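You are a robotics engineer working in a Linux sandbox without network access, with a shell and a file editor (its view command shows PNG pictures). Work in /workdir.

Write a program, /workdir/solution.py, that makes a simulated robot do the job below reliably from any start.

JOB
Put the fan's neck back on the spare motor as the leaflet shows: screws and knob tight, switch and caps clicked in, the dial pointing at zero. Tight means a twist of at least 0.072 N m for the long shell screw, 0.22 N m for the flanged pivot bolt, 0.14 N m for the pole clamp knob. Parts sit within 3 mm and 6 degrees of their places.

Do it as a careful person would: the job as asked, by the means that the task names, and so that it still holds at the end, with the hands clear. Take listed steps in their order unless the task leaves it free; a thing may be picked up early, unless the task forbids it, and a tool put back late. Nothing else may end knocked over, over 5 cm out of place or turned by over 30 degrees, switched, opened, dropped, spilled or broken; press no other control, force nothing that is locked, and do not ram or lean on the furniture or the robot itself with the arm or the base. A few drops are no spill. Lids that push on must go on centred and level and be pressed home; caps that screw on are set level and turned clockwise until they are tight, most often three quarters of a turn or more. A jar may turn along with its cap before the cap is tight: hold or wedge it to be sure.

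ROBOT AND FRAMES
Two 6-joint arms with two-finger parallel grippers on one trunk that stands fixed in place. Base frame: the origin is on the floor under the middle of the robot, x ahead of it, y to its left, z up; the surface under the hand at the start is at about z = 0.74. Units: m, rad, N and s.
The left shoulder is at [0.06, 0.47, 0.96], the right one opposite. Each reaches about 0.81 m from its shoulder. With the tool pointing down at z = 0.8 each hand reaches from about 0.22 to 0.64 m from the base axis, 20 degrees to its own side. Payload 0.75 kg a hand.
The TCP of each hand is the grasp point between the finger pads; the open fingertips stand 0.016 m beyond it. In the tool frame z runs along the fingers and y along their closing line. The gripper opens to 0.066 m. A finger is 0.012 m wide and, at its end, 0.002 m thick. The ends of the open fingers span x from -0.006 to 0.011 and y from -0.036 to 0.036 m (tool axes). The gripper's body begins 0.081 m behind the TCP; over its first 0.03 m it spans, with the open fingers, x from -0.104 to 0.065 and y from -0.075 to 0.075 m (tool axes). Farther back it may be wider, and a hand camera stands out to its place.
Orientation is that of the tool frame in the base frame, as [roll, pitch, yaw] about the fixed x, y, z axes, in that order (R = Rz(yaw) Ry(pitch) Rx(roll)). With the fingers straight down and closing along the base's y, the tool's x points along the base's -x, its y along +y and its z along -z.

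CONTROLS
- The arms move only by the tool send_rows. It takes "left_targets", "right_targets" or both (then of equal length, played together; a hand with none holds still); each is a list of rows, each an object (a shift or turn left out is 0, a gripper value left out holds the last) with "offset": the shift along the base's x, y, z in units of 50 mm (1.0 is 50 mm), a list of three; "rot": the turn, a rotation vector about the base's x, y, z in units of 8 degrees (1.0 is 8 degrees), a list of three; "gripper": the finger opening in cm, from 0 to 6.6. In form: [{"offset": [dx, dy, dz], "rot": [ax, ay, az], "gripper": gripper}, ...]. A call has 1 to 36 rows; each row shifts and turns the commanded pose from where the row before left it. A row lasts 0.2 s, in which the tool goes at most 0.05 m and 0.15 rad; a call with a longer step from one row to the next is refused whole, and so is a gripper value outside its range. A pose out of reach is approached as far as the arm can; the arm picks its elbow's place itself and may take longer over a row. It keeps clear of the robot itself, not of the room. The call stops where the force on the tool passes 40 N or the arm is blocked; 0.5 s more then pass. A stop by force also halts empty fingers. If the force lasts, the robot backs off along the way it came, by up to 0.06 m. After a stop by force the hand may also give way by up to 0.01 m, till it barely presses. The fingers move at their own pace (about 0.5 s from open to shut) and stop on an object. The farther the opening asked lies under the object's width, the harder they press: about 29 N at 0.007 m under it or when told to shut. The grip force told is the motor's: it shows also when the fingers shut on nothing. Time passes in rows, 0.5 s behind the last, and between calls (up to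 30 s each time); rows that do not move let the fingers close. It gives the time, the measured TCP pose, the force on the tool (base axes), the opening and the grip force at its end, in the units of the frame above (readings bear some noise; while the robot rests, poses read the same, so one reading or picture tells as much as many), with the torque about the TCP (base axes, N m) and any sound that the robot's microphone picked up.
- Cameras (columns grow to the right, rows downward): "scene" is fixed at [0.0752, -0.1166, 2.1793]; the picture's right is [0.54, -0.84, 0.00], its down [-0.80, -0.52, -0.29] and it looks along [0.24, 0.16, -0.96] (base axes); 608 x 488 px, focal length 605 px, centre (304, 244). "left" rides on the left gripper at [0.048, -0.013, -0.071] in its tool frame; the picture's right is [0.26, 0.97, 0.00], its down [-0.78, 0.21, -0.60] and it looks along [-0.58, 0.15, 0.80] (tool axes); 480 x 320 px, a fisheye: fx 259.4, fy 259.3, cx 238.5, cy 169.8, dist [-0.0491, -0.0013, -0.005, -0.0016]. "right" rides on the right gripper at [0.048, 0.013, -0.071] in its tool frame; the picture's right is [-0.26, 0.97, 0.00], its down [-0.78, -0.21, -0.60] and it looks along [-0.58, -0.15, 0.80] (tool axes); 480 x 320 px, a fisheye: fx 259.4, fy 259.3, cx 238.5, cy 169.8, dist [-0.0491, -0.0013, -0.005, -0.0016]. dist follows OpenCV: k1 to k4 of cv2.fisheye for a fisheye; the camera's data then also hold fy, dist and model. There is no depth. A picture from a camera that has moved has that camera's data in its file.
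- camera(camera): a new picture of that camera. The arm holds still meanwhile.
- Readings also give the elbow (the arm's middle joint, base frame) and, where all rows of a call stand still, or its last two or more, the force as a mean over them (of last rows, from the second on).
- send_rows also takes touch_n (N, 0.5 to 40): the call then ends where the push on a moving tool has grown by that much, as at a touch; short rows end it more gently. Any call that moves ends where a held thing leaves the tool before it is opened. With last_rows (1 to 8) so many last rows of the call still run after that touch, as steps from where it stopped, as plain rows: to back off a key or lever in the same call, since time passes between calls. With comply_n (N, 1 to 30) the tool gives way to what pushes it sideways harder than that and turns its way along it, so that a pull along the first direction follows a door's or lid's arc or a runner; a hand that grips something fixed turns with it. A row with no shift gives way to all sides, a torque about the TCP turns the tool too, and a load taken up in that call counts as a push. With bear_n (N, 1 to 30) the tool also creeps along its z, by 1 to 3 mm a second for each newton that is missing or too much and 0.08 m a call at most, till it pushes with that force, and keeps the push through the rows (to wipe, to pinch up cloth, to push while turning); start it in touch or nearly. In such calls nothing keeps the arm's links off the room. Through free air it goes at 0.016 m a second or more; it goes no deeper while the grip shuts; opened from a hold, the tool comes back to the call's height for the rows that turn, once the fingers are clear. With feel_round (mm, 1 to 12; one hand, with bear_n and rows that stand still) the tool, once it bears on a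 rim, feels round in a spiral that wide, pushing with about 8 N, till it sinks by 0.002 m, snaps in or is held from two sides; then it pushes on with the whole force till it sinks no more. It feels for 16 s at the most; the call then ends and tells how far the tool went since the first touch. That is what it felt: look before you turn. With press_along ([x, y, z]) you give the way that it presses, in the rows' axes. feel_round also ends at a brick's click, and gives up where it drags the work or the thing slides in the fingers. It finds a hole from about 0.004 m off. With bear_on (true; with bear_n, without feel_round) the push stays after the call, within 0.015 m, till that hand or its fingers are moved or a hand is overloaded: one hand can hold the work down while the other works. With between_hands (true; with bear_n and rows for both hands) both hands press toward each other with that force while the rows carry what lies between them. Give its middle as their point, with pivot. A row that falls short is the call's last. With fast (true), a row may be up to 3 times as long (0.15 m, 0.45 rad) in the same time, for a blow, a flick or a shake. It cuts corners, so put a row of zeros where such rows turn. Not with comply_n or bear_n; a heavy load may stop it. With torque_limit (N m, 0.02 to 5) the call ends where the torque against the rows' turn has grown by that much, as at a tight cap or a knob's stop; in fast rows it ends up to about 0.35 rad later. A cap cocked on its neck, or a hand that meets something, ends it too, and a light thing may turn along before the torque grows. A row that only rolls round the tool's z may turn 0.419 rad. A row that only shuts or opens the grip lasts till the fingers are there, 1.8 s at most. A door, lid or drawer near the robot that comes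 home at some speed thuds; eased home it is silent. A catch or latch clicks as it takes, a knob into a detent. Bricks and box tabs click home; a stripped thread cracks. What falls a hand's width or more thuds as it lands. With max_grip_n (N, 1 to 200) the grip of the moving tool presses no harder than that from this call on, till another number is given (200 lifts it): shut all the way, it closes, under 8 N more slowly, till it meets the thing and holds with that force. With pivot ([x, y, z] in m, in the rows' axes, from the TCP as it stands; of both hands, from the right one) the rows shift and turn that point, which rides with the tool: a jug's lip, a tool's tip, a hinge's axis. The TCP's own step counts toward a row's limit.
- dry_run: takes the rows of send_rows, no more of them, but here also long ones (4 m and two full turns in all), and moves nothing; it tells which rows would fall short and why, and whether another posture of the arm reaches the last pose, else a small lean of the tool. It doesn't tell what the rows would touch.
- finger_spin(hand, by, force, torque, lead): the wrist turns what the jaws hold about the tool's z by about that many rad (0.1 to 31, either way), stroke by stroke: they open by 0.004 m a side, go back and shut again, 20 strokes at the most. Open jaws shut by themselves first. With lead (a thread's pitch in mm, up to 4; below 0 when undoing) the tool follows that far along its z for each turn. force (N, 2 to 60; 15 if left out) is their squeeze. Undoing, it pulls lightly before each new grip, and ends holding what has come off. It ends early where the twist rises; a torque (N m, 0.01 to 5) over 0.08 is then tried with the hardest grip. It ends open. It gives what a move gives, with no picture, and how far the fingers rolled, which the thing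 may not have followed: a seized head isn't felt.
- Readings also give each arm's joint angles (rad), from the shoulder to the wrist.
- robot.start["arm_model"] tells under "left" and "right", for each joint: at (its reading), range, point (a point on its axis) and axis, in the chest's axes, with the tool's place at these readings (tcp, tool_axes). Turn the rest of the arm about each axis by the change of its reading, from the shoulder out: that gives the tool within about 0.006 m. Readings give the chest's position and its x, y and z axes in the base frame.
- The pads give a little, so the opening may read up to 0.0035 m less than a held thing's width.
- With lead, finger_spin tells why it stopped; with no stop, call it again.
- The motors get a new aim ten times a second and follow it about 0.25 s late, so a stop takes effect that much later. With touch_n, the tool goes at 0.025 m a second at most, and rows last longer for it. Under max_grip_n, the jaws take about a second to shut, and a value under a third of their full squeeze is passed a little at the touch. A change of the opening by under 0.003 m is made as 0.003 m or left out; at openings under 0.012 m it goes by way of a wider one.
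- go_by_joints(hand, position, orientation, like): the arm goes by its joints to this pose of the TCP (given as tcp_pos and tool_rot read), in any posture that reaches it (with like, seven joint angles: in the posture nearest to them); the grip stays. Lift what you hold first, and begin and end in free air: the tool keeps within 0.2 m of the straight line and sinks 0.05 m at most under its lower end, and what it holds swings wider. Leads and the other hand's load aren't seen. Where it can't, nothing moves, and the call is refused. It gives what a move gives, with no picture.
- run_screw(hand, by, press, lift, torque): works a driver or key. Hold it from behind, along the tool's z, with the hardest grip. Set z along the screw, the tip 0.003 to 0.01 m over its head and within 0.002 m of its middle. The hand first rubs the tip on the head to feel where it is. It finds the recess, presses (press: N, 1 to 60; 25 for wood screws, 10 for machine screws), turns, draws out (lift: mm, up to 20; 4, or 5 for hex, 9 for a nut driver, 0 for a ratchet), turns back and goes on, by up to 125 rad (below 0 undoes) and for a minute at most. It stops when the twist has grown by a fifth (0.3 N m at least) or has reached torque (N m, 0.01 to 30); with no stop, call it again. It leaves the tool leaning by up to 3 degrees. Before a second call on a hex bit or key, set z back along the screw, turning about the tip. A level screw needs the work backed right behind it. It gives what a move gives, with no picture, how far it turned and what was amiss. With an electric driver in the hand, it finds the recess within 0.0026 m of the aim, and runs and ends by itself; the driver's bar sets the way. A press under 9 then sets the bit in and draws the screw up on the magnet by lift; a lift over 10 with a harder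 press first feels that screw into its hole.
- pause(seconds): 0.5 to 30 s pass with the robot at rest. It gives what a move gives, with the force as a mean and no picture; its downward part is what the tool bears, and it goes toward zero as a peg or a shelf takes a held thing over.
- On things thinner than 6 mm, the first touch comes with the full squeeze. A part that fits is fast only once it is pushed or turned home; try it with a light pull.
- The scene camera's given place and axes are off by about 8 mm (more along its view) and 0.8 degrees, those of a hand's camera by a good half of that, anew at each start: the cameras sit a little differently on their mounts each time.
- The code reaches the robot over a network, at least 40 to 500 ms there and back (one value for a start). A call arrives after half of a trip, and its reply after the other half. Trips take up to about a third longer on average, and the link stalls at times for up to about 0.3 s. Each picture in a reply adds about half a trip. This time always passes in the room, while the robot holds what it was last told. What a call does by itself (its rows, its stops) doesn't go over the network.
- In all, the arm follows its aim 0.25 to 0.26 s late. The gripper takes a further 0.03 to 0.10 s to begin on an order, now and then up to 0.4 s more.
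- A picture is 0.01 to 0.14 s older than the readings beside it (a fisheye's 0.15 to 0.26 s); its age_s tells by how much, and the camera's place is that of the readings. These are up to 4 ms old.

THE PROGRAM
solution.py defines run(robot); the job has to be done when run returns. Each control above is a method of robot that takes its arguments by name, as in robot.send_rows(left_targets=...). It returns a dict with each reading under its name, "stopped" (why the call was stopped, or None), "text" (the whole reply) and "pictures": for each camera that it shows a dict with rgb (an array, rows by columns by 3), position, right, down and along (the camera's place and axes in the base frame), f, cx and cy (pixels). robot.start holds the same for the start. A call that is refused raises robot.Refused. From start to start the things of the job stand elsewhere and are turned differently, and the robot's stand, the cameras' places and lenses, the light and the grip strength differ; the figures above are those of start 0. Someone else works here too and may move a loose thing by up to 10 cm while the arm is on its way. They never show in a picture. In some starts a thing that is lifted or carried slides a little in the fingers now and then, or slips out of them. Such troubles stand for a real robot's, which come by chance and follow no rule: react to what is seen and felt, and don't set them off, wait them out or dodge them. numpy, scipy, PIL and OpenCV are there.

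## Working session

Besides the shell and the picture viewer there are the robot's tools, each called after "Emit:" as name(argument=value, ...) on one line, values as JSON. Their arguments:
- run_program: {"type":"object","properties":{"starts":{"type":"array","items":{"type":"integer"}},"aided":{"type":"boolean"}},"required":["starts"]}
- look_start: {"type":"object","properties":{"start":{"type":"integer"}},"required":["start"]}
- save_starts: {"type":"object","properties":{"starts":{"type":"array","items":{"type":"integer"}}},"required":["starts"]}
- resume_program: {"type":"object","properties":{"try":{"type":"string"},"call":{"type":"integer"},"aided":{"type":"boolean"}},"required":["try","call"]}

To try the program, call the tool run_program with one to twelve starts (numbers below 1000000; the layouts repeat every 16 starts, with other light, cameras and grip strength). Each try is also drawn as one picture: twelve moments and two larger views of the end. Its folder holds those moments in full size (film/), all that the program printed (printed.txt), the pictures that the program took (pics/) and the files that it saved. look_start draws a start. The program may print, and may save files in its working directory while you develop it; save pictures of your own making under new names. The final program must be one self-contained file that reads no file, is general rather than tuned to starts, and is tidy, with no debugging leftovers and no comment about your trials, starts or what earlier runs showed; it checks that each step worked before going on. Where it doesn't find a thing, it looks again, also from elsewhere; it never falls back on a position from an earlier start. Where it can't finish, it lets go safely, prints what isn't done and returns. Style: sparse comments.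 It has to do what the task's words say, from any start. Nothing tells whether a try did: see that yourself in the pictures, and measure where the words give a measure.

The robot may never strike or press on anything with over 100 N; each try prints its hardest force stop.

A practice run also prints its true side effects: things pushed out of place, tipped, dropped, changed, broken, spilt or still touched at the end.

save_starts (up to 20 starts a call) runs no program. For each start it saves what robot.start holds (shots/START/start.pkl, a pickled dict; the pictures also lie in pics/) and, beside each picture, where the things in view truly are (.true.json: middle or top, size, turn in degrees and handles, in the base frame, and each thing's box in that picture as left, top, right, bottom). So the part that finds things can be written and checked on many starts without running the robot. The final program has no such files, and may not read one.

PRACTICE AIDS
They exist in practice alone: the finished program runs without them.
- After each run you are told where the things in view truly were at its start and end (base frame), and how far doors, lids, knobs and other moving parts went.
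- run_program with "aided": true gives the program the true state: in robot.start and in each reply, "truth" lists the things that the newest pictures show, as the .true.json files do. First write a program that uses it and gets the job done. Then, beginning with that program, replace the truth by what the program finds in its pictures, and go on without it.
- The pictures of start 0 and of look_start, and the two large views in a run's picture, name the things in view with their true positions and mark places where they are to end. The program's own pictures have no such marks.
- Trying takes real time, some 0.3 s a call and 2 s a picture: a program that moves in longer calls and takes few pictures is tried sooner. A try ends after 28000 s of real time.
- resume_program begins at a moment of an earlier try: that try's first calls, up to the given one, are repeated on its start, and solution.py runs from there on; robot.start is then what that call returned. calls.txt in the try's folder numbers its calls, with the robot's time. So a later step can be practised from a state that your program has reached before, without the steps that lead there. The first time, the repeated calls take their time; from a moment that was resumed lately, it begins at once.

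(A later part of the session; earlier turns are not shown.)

```bash
cd /workdir; cat src/i_driver.py; cat src/e_parts.py
```

```text
# ---------------------------------------------------------------- the screwdriver

COLLAR, HANDLE, SUNK = 109 * MM, 153 * MM, 64 * MM
# The bit's thin end doesn't show in pictures; it lies that far from where it seems, in the left hand's axes.
BIT = np.array([1.7, -0.4, 0]) * MM
# How far the hand rolls to either side, bare and with the screwdriver; its own friction shows as a twist of up to IDLE_TWIST.
SWING, BIT_SWING, IDLE_TWIST = 2.65, 1.7, 0.1


class Driving(Search):
    """The right hand fetches the screwdriver by its collar; the left one, which reaches the neck, takes it from behind."""

    meeting = collar_grip = None

    def first_free(self, arm, tools, moves, things, load=None, enough=15 * MM):
        """The first of some tool poses that leaves the hand room, also after each of some moves, or else the roomiest."""
        spare = np.full(len(tools), enough)
        for poses in (tools, *(move(tools) for move in moves)):
            q = arm.joints(poses)
            ok = arm.allows(q) & (arm.stretch(q) < REACH - 12 * MM) & (np.abs(q[:, 5]) < 2.8) & (q[:, 4] > 0.5) & (spare > 0)
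            spare[~ok] = -1
            if ok.any():
                spare[ok] = np.minimum(spare[ok], self.clearance(arm, q[ok], 50 * MM, things, load, enough))
        if spare.max() < 0:
            raise Trouble("there is no room to handle the screwdriver")
        return tools[spare.argmax()]

    def clasp(self, arm, T, back, point):
        """Takes the screwdriver at T, coming along the fingers."""
        driver, height = self.driver, apply(inv(self.driver.T) @ T, point)[2]
        self.go(arm, T @ pose(-back * EZ), WIDEST)
        if self.refine(driver, [self.look(arm)], (2, 2, 1), (1.5, 1.5, 5), (3, 2, 1)).score < 0.25:
            raise Trouble("the screwdriver isn't where it was")
        T = pose(apply(driver.T, height * EZ) - apply(T, point)) @ T
        arm.glide(T, 12 * MM, opening=46 * MM)
        arm.trim(T, point)
        arm.grip(0)
        note("gripped", arm, T, point)
        if arm.width < 15 * MM:
            raise Trouble("the screwdriver isn't in the fingers")
        grasp = inv(arm.tool) @ driver.T
        arm.held, arm.grasp = driver, pose(-apply(grasp, height * EZ) * EY) @ grasp

    def unclasp(self, arm, back):
        arm.grip(46 * MM)
        self.driver.T, arm.held = arm.tool @ arm.grasp, None
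        poses = np.array([arm.tool @ pose(-share * back * EZ) for share in (1, 0.85, 0.7, 0.55)])
        arm.glide(poses[arm.allows(arm.joints(poses)).argmax()], 12 * MM)

    def hold_out(self, arm, T):
        self.go(arm, T)
        self.check_grasp(arm, self.look(arm))
        self.driver.T, self.busy = arm.tool @ arm.grasp, self.arms[arm is self.arms[0]]

    def draw_driver(self):
        """Lifts the screwdriver out of its block with the right hand."""
        arm = self.busy = self.arms[1]
        collar = pose(apply(self.driver.T, COLLAR * EZ))
        tools = np.array([collar @ turn(EZ, yaw) @ turn(EY, -tilt) @ turn(EX, 180) @ pose(-PAD)
                          for tilt in (70, 64, 58) for yaw in (98, 90, 82, 10, 0)])
        T = self.first_free(arm, tools, (lambda T: lifted(T, 90 * MM), lambda T: T @ shift(z=-55)), self.things(self.driver), enough=8 * MM)
        self.clasp(arm, T, 55 * MM, PAD)
        T, self.collar_grip = arm.tool, inv(arm.grasp)
        arm.draw_out(SUNK - 10 * MM, 6 * MM)
        arm.glide(lifted(T, 90 * MM), free=False)
        self.check_grasp(arm, self.look(arm))

    def pass_left(self):
        left, right = self.arms
        held = pose(R=right.tool[:3, :3]) @ pose(-right.grasp[:3, 3])
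        tools = np.array([pose([x, y, TABLE + z]) @ turn(EZ, yaw - heading(held[:3, 2])) @ held for z in (0.07, 0.09)
                          for x, y in ((0.28, 0.03), (0.24, 0.02), (0.3, 0.08), (0.22, -0.01)) for yaw in (125, 115, 135)])
        load = apply(right.grasp, self.driver.points)
        self.hold_out(right, self.first_free(right, tools, (lambda T: T @ shift(z=-55),), self.things(), load))
        self.meeting = self.driver.T
        tools = self.driver.T @ self.driver.turns @ pose(HANDLE * EZ) @ DOWN
        self.clasp(left, self.first_free(left, tools, (lambda T: T @ shift(z=-85),), self.things(self.driver)), 85 * MM, TIP)
        self.unclasp(right, 55 * MM)
        self.check_grasp(left, self.look(left))

    def pass_right(self):
        left, right = self.arms
        tools = np.array([shift(-d / 3, d) @ self.meeting @ inv(left.grasp) for d in (0, 25, 50, 75, 100)])
        load = apply(left.grasp, self.driver.points)
        self.hold_out(left, self.first_free(left, tools, (lambda T: T @ shift(z=-70),), self.things(), load))
        self.clasp(right, self.driver.T @ self.collar_grip, 55 * MM, PAD)
        self.unclasp(left, 85 * MM)
        self.check_grasp(right, self.look(right))

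    def sheathe_driver(self):
        """Lowers the screwdriver into its block with the right hand."""
        arm, home = self.arms[1], self.bench.T @ DRIVER_HOLE
        self.go(arm, lifted(home @ inv(arm.grasp), 88 * MM))
        for misses in range(12):
            self.check_grasp(arm, self.look(arm))
            T, tip = pose(1.5 * peck(misses)) @ home @ inv(arm.grasp), arm.grasp[:3, 3]
            arm.glide(lifted(T, SUNK + 3 * MM), 3 * MM)
            arm.trim(lifted(T, SUNK + 3 * MM), tip)
            note("gripped", arm, T, tip)
            self.sink(arm, arm.height(T, tip) - 2 * MM, tip, 7 * MM)
            note("inserted", arm, T, tip)
            if arm.height(T, tip) < SUNK - 20 * MM:
                self.unclasp(arm, 55 * MM)
                self.driver.T = home
                return
            arm.glide(lifted(T, SUNK + 12 * MM))
        raise Trouble("the screwdriver doesn't go into its block")

    def wield_driver(self):
        left, right = self.arms
        if left.held is None:
            if right.held is None:
                self.draw_driver()
            self.pass_left()
        return left

    def stow_driver(self):
        left, right = self.arms
        if left.held is not None:
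            self.pass_right()
        if right.held is not None:
            self.sheathe_driver()
            if self.refine(self.driver, [self.look(right)], (2, 2, 1), (1.5, 1.5, 5), (3, 2, 1)).score < 0.25:
                raise Trouble("the screwdriver doesn't stand in its block")
        return True

    def wind(self, arm, point, end, torque, astray=lambda: False):
        """Rolls the hand on in small steps; tells whether it bore a torque with some to spare before the roll's end."""
        twists, goal = [0], 1.4 * torque + IDLE_TWIST
        while arm.q[5] < end - 0.25 * (twists[-1] < 0.7 * goal) and min(twists[-2:]) < goal and not astray():
            arm.roll(np.clip(0.3 * (goal + IDLE_TWIST / 2 - twists[-1]) / goal, 0.03, 0.3) if twists[-1] < goal else 0.01, point)
            twists.append(arm.twist())
        note("stroke", arm, point, np.array(twists) * 100, [arm.torque[2] * 100])
        return min(twists[-2:]) >= goal and not astray()

    def aim_bit(self, arm, key, aside):
        """Looks at the bit and the screw; returns the bit's place on the tool and the pose in which it meets the head."""
        part, picture = self.parts[key], self.check_seat(arm, key)
        part.T, tip = self.seat_of(key), arm.grasp[:3, 3] + BIT
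        if not SEATS[key].base:
            self.refine(part, [picture], (1, 1, 0.3), 0.1)
        return tip, self.bit_stance(arm, key, tip, aside)

    def bit_stance(self, arm, key, tip, aside=0):
        return self.stance(apply(self.parts[key].T, EZ * SEATS[key].thread.head) + aside, tip, 14 * MM, [arm], -BIT_SWING)[1]

    def press_and_turn(self, arm, key, aside):
        """One stroke of the screwdriver; tells whether the bit sat in the recess and whether the screw is tight."""
        def astray():
            off = apply(arm.tool, tip) - apply(T, tip)
            return norm(off[:2]) > 4 * MM or off[2] < -4.5 * MM or off[2] > -0.4 * MM and arm.q[5] > begun + 1.3

        self.go(arm, lifted(self.bit_stance(arm, key, arm.grasp[:3, 3] + BIT), 12 * MM))
        for _ in range(2):
            tip, T = self.aim_bit(arm, key, aside)
            self.come_down(arm, T, 3.5 * MM, tip, within=0.5 * MM)
            arm.nudge(np.zeros(6), relax=True)
        arm.dip(lifted(T, -5.5 * MM), tip, 2)
        note("stroke", arm, tip, tip * 1e3)
        begun = arm.q[5]
        tight = self.wind(arm, tip, BIT_SWING + 0.3, SEATS[key].thread.torque, astray)
        engaged = not astray()
        note("shot", arm, self.parts[key])
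        self.draw_bit(arm, tip)
        return engaged, tight

    def drive(self, key):
        """Tightens a screw with the screwdriver, which is taken afresh once it has turned askew in the fingers."""
        misses, self.parts[key].T = 0, self.seat_of(key)
        for _ in range(14):
            arm = self.wield_driver()
            if angle(arm.grasp[:3, 2], -EZ) > 7:
                self.pass_right()
                self.pass_left()
            engaged, tight = self.press_and_turn(arm, key, 1.3 * peck(misses))
            misses += not engaged
            if tight:
                self.check_seat(arm, key)
                return True
        raise Trouble(f"the {self.parts[key].name} doesn't get tight")

    def draw_bit(self, arm, tip):
        """Under a twist the bit wedges in the recess and lifts the work, so it is unwound and wiggled on its way out."""
        arm.roll(-0.05 - max(arm.twist(), 0) / ROLL_STIFFNESS, tip)
        arm.nudge(np.zeros(6), relax=True)
        arm.rise(3 * MM, tip)
        note("shot", arm, self.driver)
        for by in (0.05, -0.05):
            arm.roll(by, tip)
        arm.rise(10 * MM, tip)

    def twirl(self, key):
        """Runs a fastener in with the fingers, stroke by stroke: a screw till it is about snug, a knob till it is tight."""
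        part, thread, stroke = self.parts[key], SEATS[key].thread, SWING / np.pi
        if thread.head and part.wound > thread.turns - stroke / 2:
            return True
        note("snapshot", "turn_" + key)
        arm, T = self.stance(apply(self.seat_of(key), EZ * thread.level), hover=22 * MM, roll=-SWING)
        opening, empty = thread.width + 8.5 * MM, 0
        self.go(arm, lifted(T, 22 * MM), opening)
        self.check_seat(arm, key)
        part.T = self.seat_of(key)
        T = pose(apply(part.T, EZ * thread.level) - apply(T, TIP)) @ T
        self.come_down(arm, lifted(T, thread.lead(part.wound)), 1 * MM, TIP, opening, 1.5 * MM)
        for _ in range(16):
            arm.settle(lifted(T, thread.lead(part.wound) - empty * MM), TIP, 1.1 * MM, 0.6 * MM + 0.2 * thread.lead(part.wound))
            arm.nudge(np.zeros(6), relax=True)
            arm.grip(0)
            note("stroke", arm, TIP)
            if arm.width < EMPTY:
                empty, done = empty + 1, False
                if empty > 3:
                    part.T, part.fitted = None, False
                    raise Trouble(f"the {part.name} isn't in its hole")
            else:
                part.wound += stroke
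                if thread.head or part.wound < thread.turns - 0.3:
                    arm.roll(2 * SWING)
                    done = thread.head and part.wound > thread.turns - stroke / 2
                else:
                    done = self.wind(arm, TIP, SWING + 0.1, 1.15 * thread.torque)
            if done:
                arm.nudge(np.zeros(6), relax=True)
                self.withdraw(arm)
                return True
            arm.grip(opening)
            arm.roll(-SWING - arm.q[5])
        raise Trouble(f"the {part.name} doesn't get tight")


# ---------------------------------------------------------------- the parts

ROUND = 24
# Redness and brightness beside the table's wood.
BLACK, WHITE, GREY, STEEL, RED, BROWN, ORANGE = (0, -1.8), (0, 0.9), (0, 0.4), (0, 0), (0.85, -0.9), (0.35, -0.9), (0.35, -0.3)


def hand_points():
    """Points of the shut right hand: place, the way it goes as the jaws open, and the room that it needs."""
    rows = []
    for side, z in itertools.product((1, -1), (15.6, 12, 8, 3, -3, -10, -19, -30, -41)):
        s = (15.6 - z) / 56.6
        for x, y in itertools.product(np.linspace(-3.4 - 16 * s, 8.6 + 12.4 * s, 3), (5 * s, 2 + 19 * s)):
            rows.append((x, side * y, z, side, 0.6 + 4 * s))
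    rows += [(x, side * y, -53, side, 6) for side in (1, -1) for x in (-22, 0, 23) for y in (5, 21)]
    rows += [(x, side * 15, -66, side, 12) for side in (1, -1) for x in (-12, 12)]
    rows += [(x, y, -86, 0, 15.5) for x in (-7, 7) for y in np.linspace(-65, 65, 9)]
    rows += [(x, y, z, 0, 20) for y in (-9, 9) for x, z in ((-93, -100), (-80, -116))]
    rows += [(-52, 0, -118, 0, 22), (-22, 0, -115, 0, 25), (-5, 0, -115, 0, 21), (54, 15, -80, 0, 14), (35, 8, -88, 0, 7)]
    rows += [(0, 0, z, 0, 37) for z in (-152, -178)]
    return np.array(rows) * [MM, MM, MM, 0.5, MM]


HAND = hand_points()


def pinch(z, width, x=0.0, across=(0,), dislike=0.0, askew=0):
    """Places where the pads can close on a part: frame (closing along its y), width, a cost, and how far askew will do to fetch it."""
    return [(shift(x, 0, z) @ (turn(EZ, a) if np.isscalar(a) else a), width * MM, dislike, askew) for a in across]


class Thing:
    """A shape, and T, where it is believed to be."""

    def __init__(self, shape, T=None):
        self.shape, self.T, self.sure = shape, T, False


class Part(Thing):
    """A loose part, the ways it can rest and those it may be set down in.

    It fits again after 1 / fold of a turn about its z, and looks the same after that or after 1 / looks of a turn.
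    """

    def __init__(self, name, shape, fold, colour, pinches, rests=(0,), stays=None, looks=None):
        super().__init__(shape)
        self.name, self.fold, self.colour, self.fitted, self.wound, self.misses = name, fold, colour, False, 0.0, 0
        self.turns, self.alike = (spun(2, np.arange(n) * 2 * np.pi / n) for n in (fold, looks or fold))
        points = np.vstack([shape.edges(eye)[:, :3] for eye in (EX, EY)])
        self.points = points[np.unique((points / (0.13 * shape.radius)).round(), axis=0, return_index=True)[1]]
        leans = [[turn(EY, r) if np.isscalar(r) else r for r in ways] for ways in (rests, stays or rests[:1])]
        self.rests, self.stays = ([lifted(R, -(points @ R[2, :3]).min()) for R in ways] for ways in leans)
        grips = [(F @ turn(EZ, flip) @ turn(EY, tilt) @ DOWN @ pose(-PAD), *rest)
                 for F, *rest in pinches for flip in ((0, 180) if fold % 2 or F[2, 1] or F[0, 3] else (0,)) for tilt in np.arange(-180, 180, 7.5)]
        grips = [g for g in grips if shape.distance(apply(g[0], HAND[:, :3] + HAND[:, 3:4] * EY * (g[1] + 2 * MM))).min() > 0]
        self.grips, self.widths, self.dislikes, self.askews = map(np.array, zip(*grips))

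    def facing(self, T, way):
        """Of the poses that look like T, the one whose x axis points most nearly a given way."""
        return max(T @ self.alike, key=lambda T: T[:3, 0] @ way)

    def resting(self, T):
        """The rest that is nearest to a pose."""
        return max(self.rests, key=lambda rest: ((T @ self.alike)[:, 2, :3] @ rest[2, :3]).max())

    def settled(self, T, floor):
        """The pose in which it comes to rest when let go at T."""
        rest = max(self.resting(T) @ self.alike, key=lambda rest: T[2, :3] @ rest[2, :3])
        R = T @ inv(rest)
        rest = turn(EZ, heading([R[0, 0] + R[1, 1], R[1, 0] - R[0, 1]])) @ rest
        return pose([*(apply(T, self.shape.middle) - apply(rest, self.shape.middle))[:2], floor]) @ rest

    def bite(self, tools, widths):
        """For some tool poses, how far from their tips both jaws still meet the part."""
        depths, shares = np.arange(1, 17, 1.5) * MM, np.array([[0.47, 0.4], [-0.47, -0.4]])
        tools = (inv(self.T) @ tools @ pose(TIP + PAD * EX))[:, None, None, None, :3]
        points = tools[..., 3] + tools[..., 1] * (widths[:, None, None] * shares)[..., None, None] - tools[..., 2] * depths[:, None]
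        return np.where(self.shape.distance(points) < 0, depths, 0.5 * MM).max((2, 3)).min(1)

    def doubt(self, T, mm, degrees, point=None, rolled=0):
        """Covariance in the part's frame, from deviations about its middle or a point, in the axes that T is given in."""
        A = adjoint(inv(T) @ pose(apply(T, self.shape.middle) if point is None else point))
        A[5] *= self.fold != ROUND
        return A @ spread(mm, degrees) @ A.T + spread(0, (0, 0, rolled * (4 < self.fold < ROUND)))


def make_parts():
    around, flat = np.arange(0, 180, 30), turn(EX, 90)
    screws = [Part(f"{side} shell screw", screw_shape(), ROUND, STEEL, pinch(42.5, 8.2) + pinch(42, 8.2, -2.9, dislike=2)
                   + pinch(24, 4.8, -1.2, dislike=1, askew=40), (87,)) for side in ("left", "right")]
    return dict(
        ring=Part("tilt ring", ring_shape(), ROUND, BLACK, pinch(5, 37.4) + pinch(7, 37.4, dislike=0.3)),
        lower=Part("lower shell", lower_shape(), 1, WHITE, pinch(28, 38.6, -59), (0, 180)),
        switch=Part("switch", switch_shape(), 1, BROWN, pinch(18, 27.5, across=(0, 90))
                    + pinch(14, 27.5, across=(0, 90), dislike=0.5, askew=20), (0, 90), (0, 90), looks=4),
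        terminal=Part("terminal block", terminal_shape(), 2, ORANGE,
                      pinch(16, 13.4, askew=40) + pinch(16, 31.4, across=(90,)), (0, flat, 90)),
        capacitor=Part("capacitor", capacitor_shape(), 2, BLACK, pinch(21, 13.6, askew=40) + pinch(21, 31.7, across=(90,)), (0, flat)),
        sleeve=Part("pole sleeve", sleeve_shape(), ROUND, BLACK, pinch(0, 31.8, askew=40) + pinch(0, 52, 11, (flat,), 1, 10)
                    + pinch(-17, 31.8, dislike=1, askew=20) + pinch(17, 31.8, dislike=1, askew=20)
                    + pinch(-22, 7, 13.5, (90,), 3, 60) + pinch(22, 7, 13.5, (90,), 3, 60), (90, 0)),
        upper=Part("upper shell", upper_shape(), 1, WHITE, pinch(25, 14.4, -79.5, (90,))),
        screw1=screws[0],
        screw2=screws[1],
        washer=Part("washer", washer_shape(), ROUND, RED, pinch(3.6, 27.4) + pinch(5, 27.4, dislike=0.3) + pinch(6, 27.4, dislike=1)),
        bolt=Part("pivot bolt", bolt_shape(), ROUND, STEEL, pinch(25, 20.8) + pinch(14, 4.6, dislike=1, askew=50)
                  + pinch(26.5, 8, -7, (turn(EY, 19) @ flat,), dislike=2, askew=20), (71, 180), (71, 90)),
        bush=Part("cord bush", bush_shape(), ROUND, BLACK, pinch(13, 15.8), (0, 90, 180), (0, 90)),
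        cap=Part("pivot cap", cap_shape(), ROUND, GREY, pinch(8, 34.6)),
        knob=Part("clamp knob", knob_shape(), 8, BLACK, pinch(22, 29.6, across=(0, 15, 30), askew=20)
                  + pinch(18.5, 29.6, across=(0, 22), dislike=1), (51, 90, 0, 180, 148), (51, 86)),
        dial=Part("dial", dial_shape(), 1, BLACK, pinch(18, 6.4) + pinch(8, 34, across=around, dislike=0.3)),
    )


class Seat:
    """Where a part goes on its base part. Its point `lead` meets the rim `entry` millimetres higher, and is surely in below `inside`.

    It is let go `drop` above its place. `push` is the height of its top and the opening of the fingers that press on it.
    """

    def __init__(self, base, T, entry, inside, lead=(0, 0, 0), drop=0.0, push=(), thread=None):
        self.base, self.T, self.push, self.thread = base, T, [v * MM for v in push], thread
        self.entry, self.inside, self.lead, self.drop = entry * MM, inside * MM, np.array(lead) * MM, drop * MM


class Thread:
    """The twist that a fastener needs, its pitch and turns, the height of its recess if any, and where the fingertips hold it."""

    def __init__(self, torque, pitch, turns, head, level, width, follow):
        self.torque, self.turns, self.follow = torque, turns, follow
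        self.pitch, self.head, self.level, self.width = np.array([pitch, head, level, width]) * MM

    def lead(self, wound):
        """How far over their last level the fingertips go after some turns; they follow its advance by a share."""
        return max(self.turns - wound, 0) * self.pitch * self.follow


# In the leaflet's order.
SEATS = dict(
    ring=Seat(None, shift(0, 0, 57.7), 21.5, 17),
    lower=Seat(None, shift(-71.7, 0, 46), 13, 10, (71.7, 0, 20.5)),
    switch=Seat("lower", shift(0, 0, 9.7) @ turn(EZ, -90), 5, 4.2, push=(27.7, 14)),
    terminal=Seat("lower", shift(26.5, 0, 9.7) @ turn(EZ, 90), 5, 2.5),
    capacitor=Seat("lower", shift(-26.5, 0, 9.7) @ turn(EZ, 90), 5, 2.5),
    sleeve=Seat("lower", shift(-77, 0, 29.6) @ turn(EY, 90), 16, 13, drop=5),
    upper=Seat("lower", shift(0, 0, 30), 13, 10),
    screw1=Seat("upper", shift(0, 34.8, -10.8), 40.3, 20, drop=5, thread=Thread(0.072, 0.8, 6.1, 43.9, 41.8, 8.2, 0.5)),
    screw2=Seat("upper", shift(0, -34.8, -10.8), 40.3, 20, drop=5, thread=Thread(0.072, 0.8, 6.1, 43.9, 41.8, 8.2, 0.5)),
    washer=Seat(None, shift(0, 0, 75.9), 3.5, 2.3),
    bolt=Seat(None, shift(0, 0, 56.3), 23, 15, drop=6, thread=Thread(0.22, 0.9, 6.6, 29.3, 27.0, 9.2, 1)),
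    bush=Seat("upper", shift(31, 0, 30.1), 6.3, 4.2, push=(17.8, 8)),
    cap=Seat(None, shift(0, 0, 75.2), 10, 7, push=(14, 12)),
    knob=Seat("upper", shift(-79.5, 0, 20), 11, 8, drop=5, thread=Thread(0.14, 1.1, 5, 0, 17.5, 31, 0.5)),
    dial=Seat("upper", shift(0, 0, 30.5) @ turn(EZ, 90), 6.5, 6.5, push=(22.9, 0)),
)
```

```bash
cd /workdir; cat src/d_arm.py
```

```text
# ---------------------------------------------------------------- an arm

DOWN = turn(EY, 180)
PAD = np.array([3.0, 0, 13.0]) * MM
TIP = np.array([0, 0, 15.4]) * MM
WIDEST = 66 * MM
REACH = 0.6
# A joint hangs by SAG, trails its aim by PLAY in the way it last moved, and gives by 1 / STIFFNESS under a torque.
SAG = np.array([0, 20.0, 8.0, 0, 1.0, 0]) * 1e-3
PLAY = np.array([2.5, 15.0, 6.0, 3.0, 3.5, 3.0]) * 1e-3
LEEWAY = np.array([0.05, 0.003, 0.05, 0.05, 0.05, 0.05])
TICK = 1.6e-3
STIFFNESS = np.array([200.0, 430, 430, 100, 100, 50])
ROLL_STIFFNESS = 9.3
# Doubt about the arm's base, its joints' zeros and the camera's mount.
DOUBT = np.r_[np.array([20, 20, 7]) * MM, np.array([0.4, 0.4, 2, 0.6, 0.6, 0.6, 2.5, 2.5, 2.5]) * DEG, [3.5 * MM] * 3, [0.45 * DEG] * 3]
FINGERS = {side: finger_shape(side) for side in (1, -1)}
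FAT_FINGERS = {side: finger_shape(side, 0.9) for side in (1, -1)}


class Trouble(Exception):
    """A step went otherwise than planned."""


def spun(axis, angles):
    """Rotations about one coordinate axis, as a stack of poses."""
    i, j = (axis + 1) % 3, (axis + 2) % 3
    T = np.zeros(np.shape(angles) + (4, 4)) + np.eye(4)
    T[..., i, i] = T[..., j, j] = np.cos(angles)
    T[..., j, i] = np.sin(angles)
    T[..., i, j] = -T[..., j, i]
    return T


def small_log(T):
    w = [T[..., 2, 1] - T[..., 1, 2], T[..., 0, 2] - T[..., 2, 0], T[..., 1, 0] - T[..., 0, 1]]
    return np.concatenate([T[..., :3, 3], np.stack(w, -1) / 2], -1)


def lifted(T, height):
    return pose(EZ * height) @ T


def between(A, B, share):
    return pose(A[:3, 3] + share * (B[:3, 3] - A[:3, 3]), rot(share * rotvec(B[:3, :3] @ A[:3, :3].T)) @ A[:3, :3])


class Arm:
    """Kinematics, calibration and motion. Poses are true ones; joint values are as the motors read them."""

    def __init__(self, robot, side):
        self.robot, self.side = robot, side
        model, chest = robot.start["arm_model"][side], np.array(robot.start["chest position"])
        self.shoulder, elbow, wrist = np.array(model["point"])[[1, 3, 5]] + chest
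        tool = pose(model["tcp"] + chest, np.array(model["tool_axes"]).T)
        self.links = norm(elbow - self.shoulder), norm(wrist - elbow), norm(tool[:3, 3] - wrist)
        self.forget()
        real = [0, 1, 3, 4, 5, 6]
        q = self.nominal_joints(tool)
        self.signs = np.sign((self.jacobian(q)[3:].T * np.array(model["axis"])[real]).sum(1))
        self.zeros = q - self.signs * np.array(model["at"])[real]
        self.limits = np.sort(self.zeros + self.signs * np.array(model["range"])[real].T, 0) + [[1], [-1]] * LEEWAY
        self.read(robot.start)
        self.lens = Picture(robot.start["pictures"][side])
        self.mount = inv(self.nominal(self.q)) @ self.lens.T
        self.aim, self.way, self.lag = self.q, np.zeros(6), -SAG
        self.held, self.grasp, self.clicked = None, None, False

    # kinematics

    def chain(self, q):
        """Frames at the elbow, the wrist and the tool."""
        upper, fore, hand = (pose(EX * length) for length in self.links)
        elbow = pose(self.shoulder) @ spun(2, q[..., 0]) @ spun(1, q[..., 1]) @ upper
        wrist = elbow @ spun(1, q[..., 2]) @ fore
        return elbow, wrist, wrist @ spun(0, q[..., 3]) @ spun(1, q[..., 4]) @ spun(0, q[..., 5]) @ (hand @ spun(1, np.pi / 2))

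    def nominal(self, q):
        return self.chain(q)[2]

    def nominal_joints(self, T):
        upper, fore, hand = self.links
        v = T[..., :3, 3] - hand * T[..., :3, 2] - self.shoulder
        waist = np.arctan2(v[..., 1], v[..., 0])
        elbow = np.arccos(np.clip(((v * v).sum(-1) - upper ** 2 - fore ** 2) / (2 * upper * fore), -1, 1))
        shoulder = -np.arctan2(v[..., 2], np.hypot(v[..., 0], v[..., 1])) - np.arctan2(fore * np.sin(elbow), upper + fore * np.cos(elbow))
        M = spun(1, -shoulder - elbow) @ spun(2, -waist) @ T @ spun(1, -np.pi / 2)
        wrist = np.arctan2(M[..., 1, 0], -M[..., 2, 0]), np.arccos(np.clip(M[..., 0, 0], -1, 1)), np.arctan2(M[..., 0, 1], M[..., 0, 2])
        return np.stack([waist, shoulder, elbow, *wrist], -1)

    def base(self, errors):
        return pose(self.shoulder) @ exp(errors[:6]) @ pose(-self.shoulder)

    def true(self, q, errors=None):
        errors = self.errors if errors is None else errors
        return self.base(errors) @ self.nominal(q + errors[6:12])

    def joints(self, T):
        return self.nominal_joints(inv(self.base(self.errors)) @ T) - self.errors[6:12]

    def stretch(self, q):
        upper, fore, _ = self.links
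        return np.sqrt(upper ** 2 + fore ** 2 + 2 * upper * fore * np.cos(q[..., 2]))

    def allows(self, q):
        within = ((q > self.limits[0]) & (q < self.limits[1])).all(-1)
        return within & (self.stretch(q) < REACH) & (self.stretch(q) > 0.17) & (q[..., 4] > 0.2) & (np.abs(q[..., [0, 3]]) < 1.9).all(-1)

    def jacobian(self, q, point=(0, 0, 0)):
        """How a point of the tool moves and turns with each joint, in the room's axes."""
        T = self.true(q + np.vstack([np.zeros(6), np.eye(6) * 1e-6])) @ pose(point)
        return adjoint(pose(R=T[0, :3, :3])) @ small_log(inv(T[0]) @ T[1:]).T / 1e-6

    @property
    def tool(self):
        return self.true(self.q)

    # calibration

    def forget(self):
        self.errors, self.doubt, self.sightings = np.zeros(18), np.diag(DOUBT ** 2), []

    def eye(self, q, errors=None):
        """The camera's pose in the room, or without joint values in the tool's frame."""
        errors = self.errors if errors is None else errors
        mount = self.mount @ exp(errors[12:])
        return mount if q is None else self.true(q, errors) @ mount

    def eye_jacobian(self, q):
        back = np.linalg.inv(self.eye(q))
        return np.stack([small_log(back @ self.eye(q, self.errors + e)) for e in np.eye(18) * 1e-6], -1) / 1e-6

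    def compare(self, picture, shape, T, others, carried=False, **search):
        """Fits a shape whose pose T is known, in the room or on the tool, within the doubt about the camera."""
        A, J = adjoint(inv(T) @ picture.T), self.eye_jacobian(None if carried else picture.q)
        return Fit(shape, T, A @ (2 * J @ self.doubt @ J.T + spread(0.4, 0.12)) @ A.T, [picture], others, **search)

    def learn(self, picture, T, fit, carried=False):
        """Takes a good fit as a measurement of where the camera truly is."""
        if fit.count < 60 or fit.score < 0.27:
            return False
        q, A = None if carried else picture.q, adjoint(inv(fit.T) @ picture.T)
        information = 0.3 * A.T @ fit.information @ A
        information = np.linalg.solve(np.eye(6) + information @ spread(0.15, 0.05), information)
        self.sightings.append((q, self.eye(q) @ inv(picture.T) @ T @ inv(fit.T) @ picture.T, information))
        self.calibrate()
        self.place(picture)
        return True

    def recentre(self):
        """Shifts and turns all sightings so that the arm's base stands at its own place; returns that change."""
        change = inv(self.base(self.errors * np.isin(range(18), (0, 1, 5))))
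        self.sightings = [(q, T if q is None else change @ T, information) for q, T, information in self.sightings]
        self.calibrate()
        return change

    def calibrate(self):
        groups = [[s for s in self.sightings if (s[0] is None) == carried] for carried in (False, True)]
        for _ in range(3):
            H, b = np.diag(DOUBT ** -2), -self.errors / DOUBT ** 2
            for group in filter(None, groups):
                q, seen, information = zip(*group)
                q = None if q[0] is None else np.array(q)
                miss = small_log(np.linalg.inv(self.eye(q)) @ np.array(seen))
                J = np.broadcast_to(self.eye_jacobian(q), (len(miss), 6, 18))
                chi = np.einsum("ni,nij,nj->n", miss, information, miss)
                weighted = J.transpose(0, 2, 1) @ (np.array(information) / np.sqrt(1 + chi / 8)[:, None, None])
                H, b = H + (weighted @ J).sum(0), b + (weighted @ miss[..., None]).sum(0)[:, 0]
            self.doubt = np.linalg.inv(H)
            self.errors = self.errors + self.doubt @ b

    def place(self, picture):
        picture.T = self.eye(picture.q)
        back = inv(self.eye(None))
        picture.blockers[:2] = [(FAT_FINGERS[s], back @ pose(EY * s * picture.width / 2)) for s in (1, -1)]

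    def picture(self):
        picture = Picture(self.robot.camera(camera=self.side)["pictures"][self.side])
        picture.q, picture.width, picture.arm = self.q, self.width, self
        self.place(picture)
        return picture

    def sight_fingers(self, picture):
        solids = [Hull(s.corners / MM + [0, side * picture.width / MM / 2, 0], i == 0)
                  for side in (1, -1) for i, s in enumerate(FINGERS[side].solids)]
        picture.blockers = []
        fit = self.compare(picture, Shape(solids), self.true(picture.q), [], carried=True, **WIDE_SEARCH)
        self.learn(picture, self.true(picture.q), fit, carried=True)
        self.place(picture)
        return fit

    # motion

    def read(self, reply):
        self.q = self.zeros + self.signs * np.delete(reply[self.side + "_joint angles"], 2)
        self.width = reply[self.side + "_width"]
        self.force, self.torque = np.array(reply[self.side + "_contact_force"]), np.array(reply[self.side + "_ft_torque"])

    def aim_for(self, q, way=0):
        """The aim under which the joints come to rest at q, having moved a given way; the shoulder's load grows with reach."""
        load = np.ones(6)
        load[1] = (self.links[0] * np.cos(q[1]) + self.links[1] * np.cos(q[1] + q[2])) / 0.48
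        return q + (self.lag + PLAY * way) * load

    def jump(self, q, mend=True):
        """Goes by the joints, after which the aim is known exactly, whereas rows let it drift."""
        T = self.nominal(q)
        angles = np.arctan2(T[2, 1], T[2, 2]), -np.arcsin(T[2, 0]), np.arctan2(T[1, 0], T[0, 0])
        like = np.insert((q - self.zeros) * self.signs, 2, 0)
        self.moved(q, self.robot.go_by_joints(hand=self.side, position=T[:3, 3].tolist(), orientation=np.array(angles).tolist(),
                                              like=like.tolist()), mend)

    def moved(self, aim, reply, mend=True):
        self.read(reply)
        self.aim = aim
        self.clicked |= any(line.startswith("heard") and ("snap" in line or "click" in line) for line in reply["text"].splitlines())
        if reply["stopped"]:
            self.aim, self.way = self.q, np.zeros(6)
            if mend:
                with contextlib.suppress(self.robot.Refused):
                    self.jump(self.aim_for(self.q), mend=False)
            raise Trouble(f"the {self.side} arm was stopped")

    def play(self, aims, opening=None, fast=False):
        """Sends joint aims as rows."""
        steps = []
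        for a, b in zip([self.aim, *aims], aims):
            way = log(inv(self.nominal(a)) @ self.nominal(b))
            steps += list(np.linspace(a, b, 2 + int(max(norm(way[:3]) / 0.048, norm(way[3:]) / (0.42 if fast else 0.145))))[1:])
        for first in range(0, len(steps), 36):
            part = np.array(steps[first:first + 36])
            T = self.nominal(np.vstack([self.aim, part]))
            rows = [{"offset": ((B[:3, 3] - A[:3, 3]) / 0.05).round(9).tolist(),
                     "rot": (rotvec(B[:3, :3] @ A[:3, :3].T) / (8 * DEG)).round(9).tolist()} for A, B in zip(T, T[1:])]
            if opening is not None:
                rows[0]["gripper"] = float(np.clip(opening * 100, 0, 6.6))
            self.moved(part[-1], self.robot.send_rows(**{self.side + "_targets": rows}, fast=fast))

    def follow(self, path, opening=None, rest=0, free=True):
        """Moves the joints along a path. In free air, what they fall short by is made up for in later moves."""
        aims, start = [], self.q
        for before, q in zip([start, *path], path):
            self.way = np.clip(self.way + (q - before) / 0.0005, -1, 1)
            aims.append(self.aim_for(q, self.way))
        self.play(aims + aims[-1:] * rest, opening)
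        if free:
            short = (path[-1] - self.q) * (np.abs(self.q - start) > 0.006)
            self.lag = np.clip(self.lag + 0.2 * short, -SAG - PLAY, -SAG + PLAY)

    def nudge(self, step, relax=False, ticks=1):
        """A small step of some joints; one that sticks gets a further tick each time. Relaxed, the others don't creep."""
        way = np.sign(step)
        change = way * np.maximum(way * (self.aim_for(self.q + step, 0.85 * way) - self.aim), ticks * TICK)
        if relax:
            change = np.where(way, change, self.aim_for(self.q) - self.aim)
        self.way = np.where(way, way, self.way * (not relax))
        try:
            self.jump(self.aim + change)
        except self.robot.Refused as e:
            note("refused", e)
            self.play([self.aim + change])

    def grip(self, opening):
        self.play([self.aim], opening)

    def roll(self, by, point=TIP):
        """Rolls the hand clockwise about the line from the wrist through a point of the tool."""
        axis = unit(point + EZ * self.links[2])
        q = self.joints(self.tool @ np.array([about(point, axis * a) for a in np.linspace(0, by, 2 + int(abs(by) / 0.34))]))
        self.play(list(self.aim + np.unwrap(q, axis=0)[1:] - q[0]), fast=True)

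    def twist(self):
        """The torque with which the hand rolls clockwise, from how far it trails its aim."""
        return (self.aim[5] - self.q[5]) * ROLL_STIFFNESS

    def paced(self, a, b):
        """A straight way in joint space, cut into rows."""
        shares = np.linspace(0, 1, 41)
        T = self.nominal(a + shares[:, None] * (b - a))
        steps = small_log(np.linalg.inv(T[:-1]) @ T[1:])
        time = np.r_[0, np.cumsum(np.maximum(np.linalg.norm(steps[:, :3], axis=1) / 0.032, np.linalg.norm(steps[:, 3:], axis=1) / 0.1))]
        return list(a + np.interp(np.linspace(0, time[-1], int(time[-1]) + 2)[1:], time, shares)[:, None] * (b - a))

    def glide(self, T, pace=6 * MM, **how):
        """Moves the tool in a straight line."""
        start = self.tool
        way = log(inv(start) @ T)
        n = 1 + int(max(norm(way[:3]) / pace, norm(way[3:]) / 0.08))
        path = self.joints(np.array([between(start, T, (i + 1) / n) for i in range(n)]))
        if (self.stretch(path) > REACH + 4 * MM).any() or np.abs(np.diff([self.q, *path], axis=0)).max() > 1:
            raise Trouble("that lies out of reach")
        self.follow(list(path), **how)

    def settle(self, T, point=PAD, within=0.45 * MM, height=None, tries=9):
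        """Sets the wrist so that the shoulder alone, in going down, takes a point of the tool to its place in T.

        With a tolerance for the height, the elbow takes it there instead, which it does in finer steps.
        """
        joints = [1 if height is None else 2, 3, 4, 5]
        for left in range(tries, -1, -1):
            miss = apply(T, point) - apply(self.tool, point)
            twist = rotvec(T[:3, :3] @ self.tool[:3, :3].T)[2]
            J = self.jacobian(self.q, point)[[0, 1, 2, 5]]
            if height is not None and abs(miss[2]) < height:
                miss[2] = 0
            step, A = np.zeros(6), J[:, joints]
            step[joints] = np.linalg.solve(A.T @ A + 0.01 ** 2 * np.eye(4), A.T @ np.r_[miss, twist])
            off = np.abs(step) * np.r_[0, 0, 0, np.linalg.norm(J[:2, 3:5], axis=0), 0.045] / within
            off[2] = 0 if height is None else abs(miss[2]) / height
            if off.max() < 1 or not left:
                return
            step *= off >= 1
            if 0 < abs(step[3]) < 0.005:
                step[0], step[3] = step[3] * (J[:2, 3] @ J[:2, 0]) / (J[:2, 0] @ J[:2, 0]), 0
            self.nudge(step, relax=True)

    def trim(self, T, point=PAD, within=1 * MM):
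        """Brings all joints to their values for T, till a point of the tool is in its place."""
        for _ in range(6):
            step = self.joints(T) - self.q
            if norm(apply(T, point) - apply(self.tool, point)) < within or np.abs(step).max() < 1.5 * TICK:
                return
            self.nudge(step * (np.abs(step) > 1.5 * TICK), relax=True)

    def draw_out(self, height, step):
        """Lifts a thing out of a narrow hole, each joint aiming only a little ahead, so that it doesn't wedge."""
        T = self.tool
        for _ in range(40):
            risen = max(self.height(T), 0)
            if risen > height:
                return
            way = self.joints(lifted(T, 1.2 * risen + step)) - self.q
            self.nudge(way * (np.abs(way) > TICK), relax=True)
            note("sink", self, T, PAD)
        raise Trouble("it sticks in its hole")

    def rise(self, height, point=PAD):
        """Lifts the tool by the shoulder alone."""
        T = lifted(self.tool, height)
        for _ in range(6):
            if self.height(T, point) < -0.25 * height:
                self.nudge(np.eye(6)[1] * self.height(T, point) / -self.jacobian(self.q, point)[2, 1], ticks=2)

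    def height(self, T, point=PAD):
        return (apply(self.tool, point) - apply(T, point))[2]

    def bears(self):
        return self.force[2] > 8

    def dip(self, T, point=PAD, ticks=1):
        """Lowers the tool by the shoulder till it bears or is down at T; tells how far above T it is then."""
        for _ in range(14):
            left = self.height(T, point)
            if left < 0.6 * MM or self.bears():
                break
            self.nudge(np.eye(6)[1] * min(left, 3 * MM) / -self.jacobian(self.q, point)[2, 1], ticks=ticks)
            note("sink", self, T, point)
        return self.height(T, point)
```

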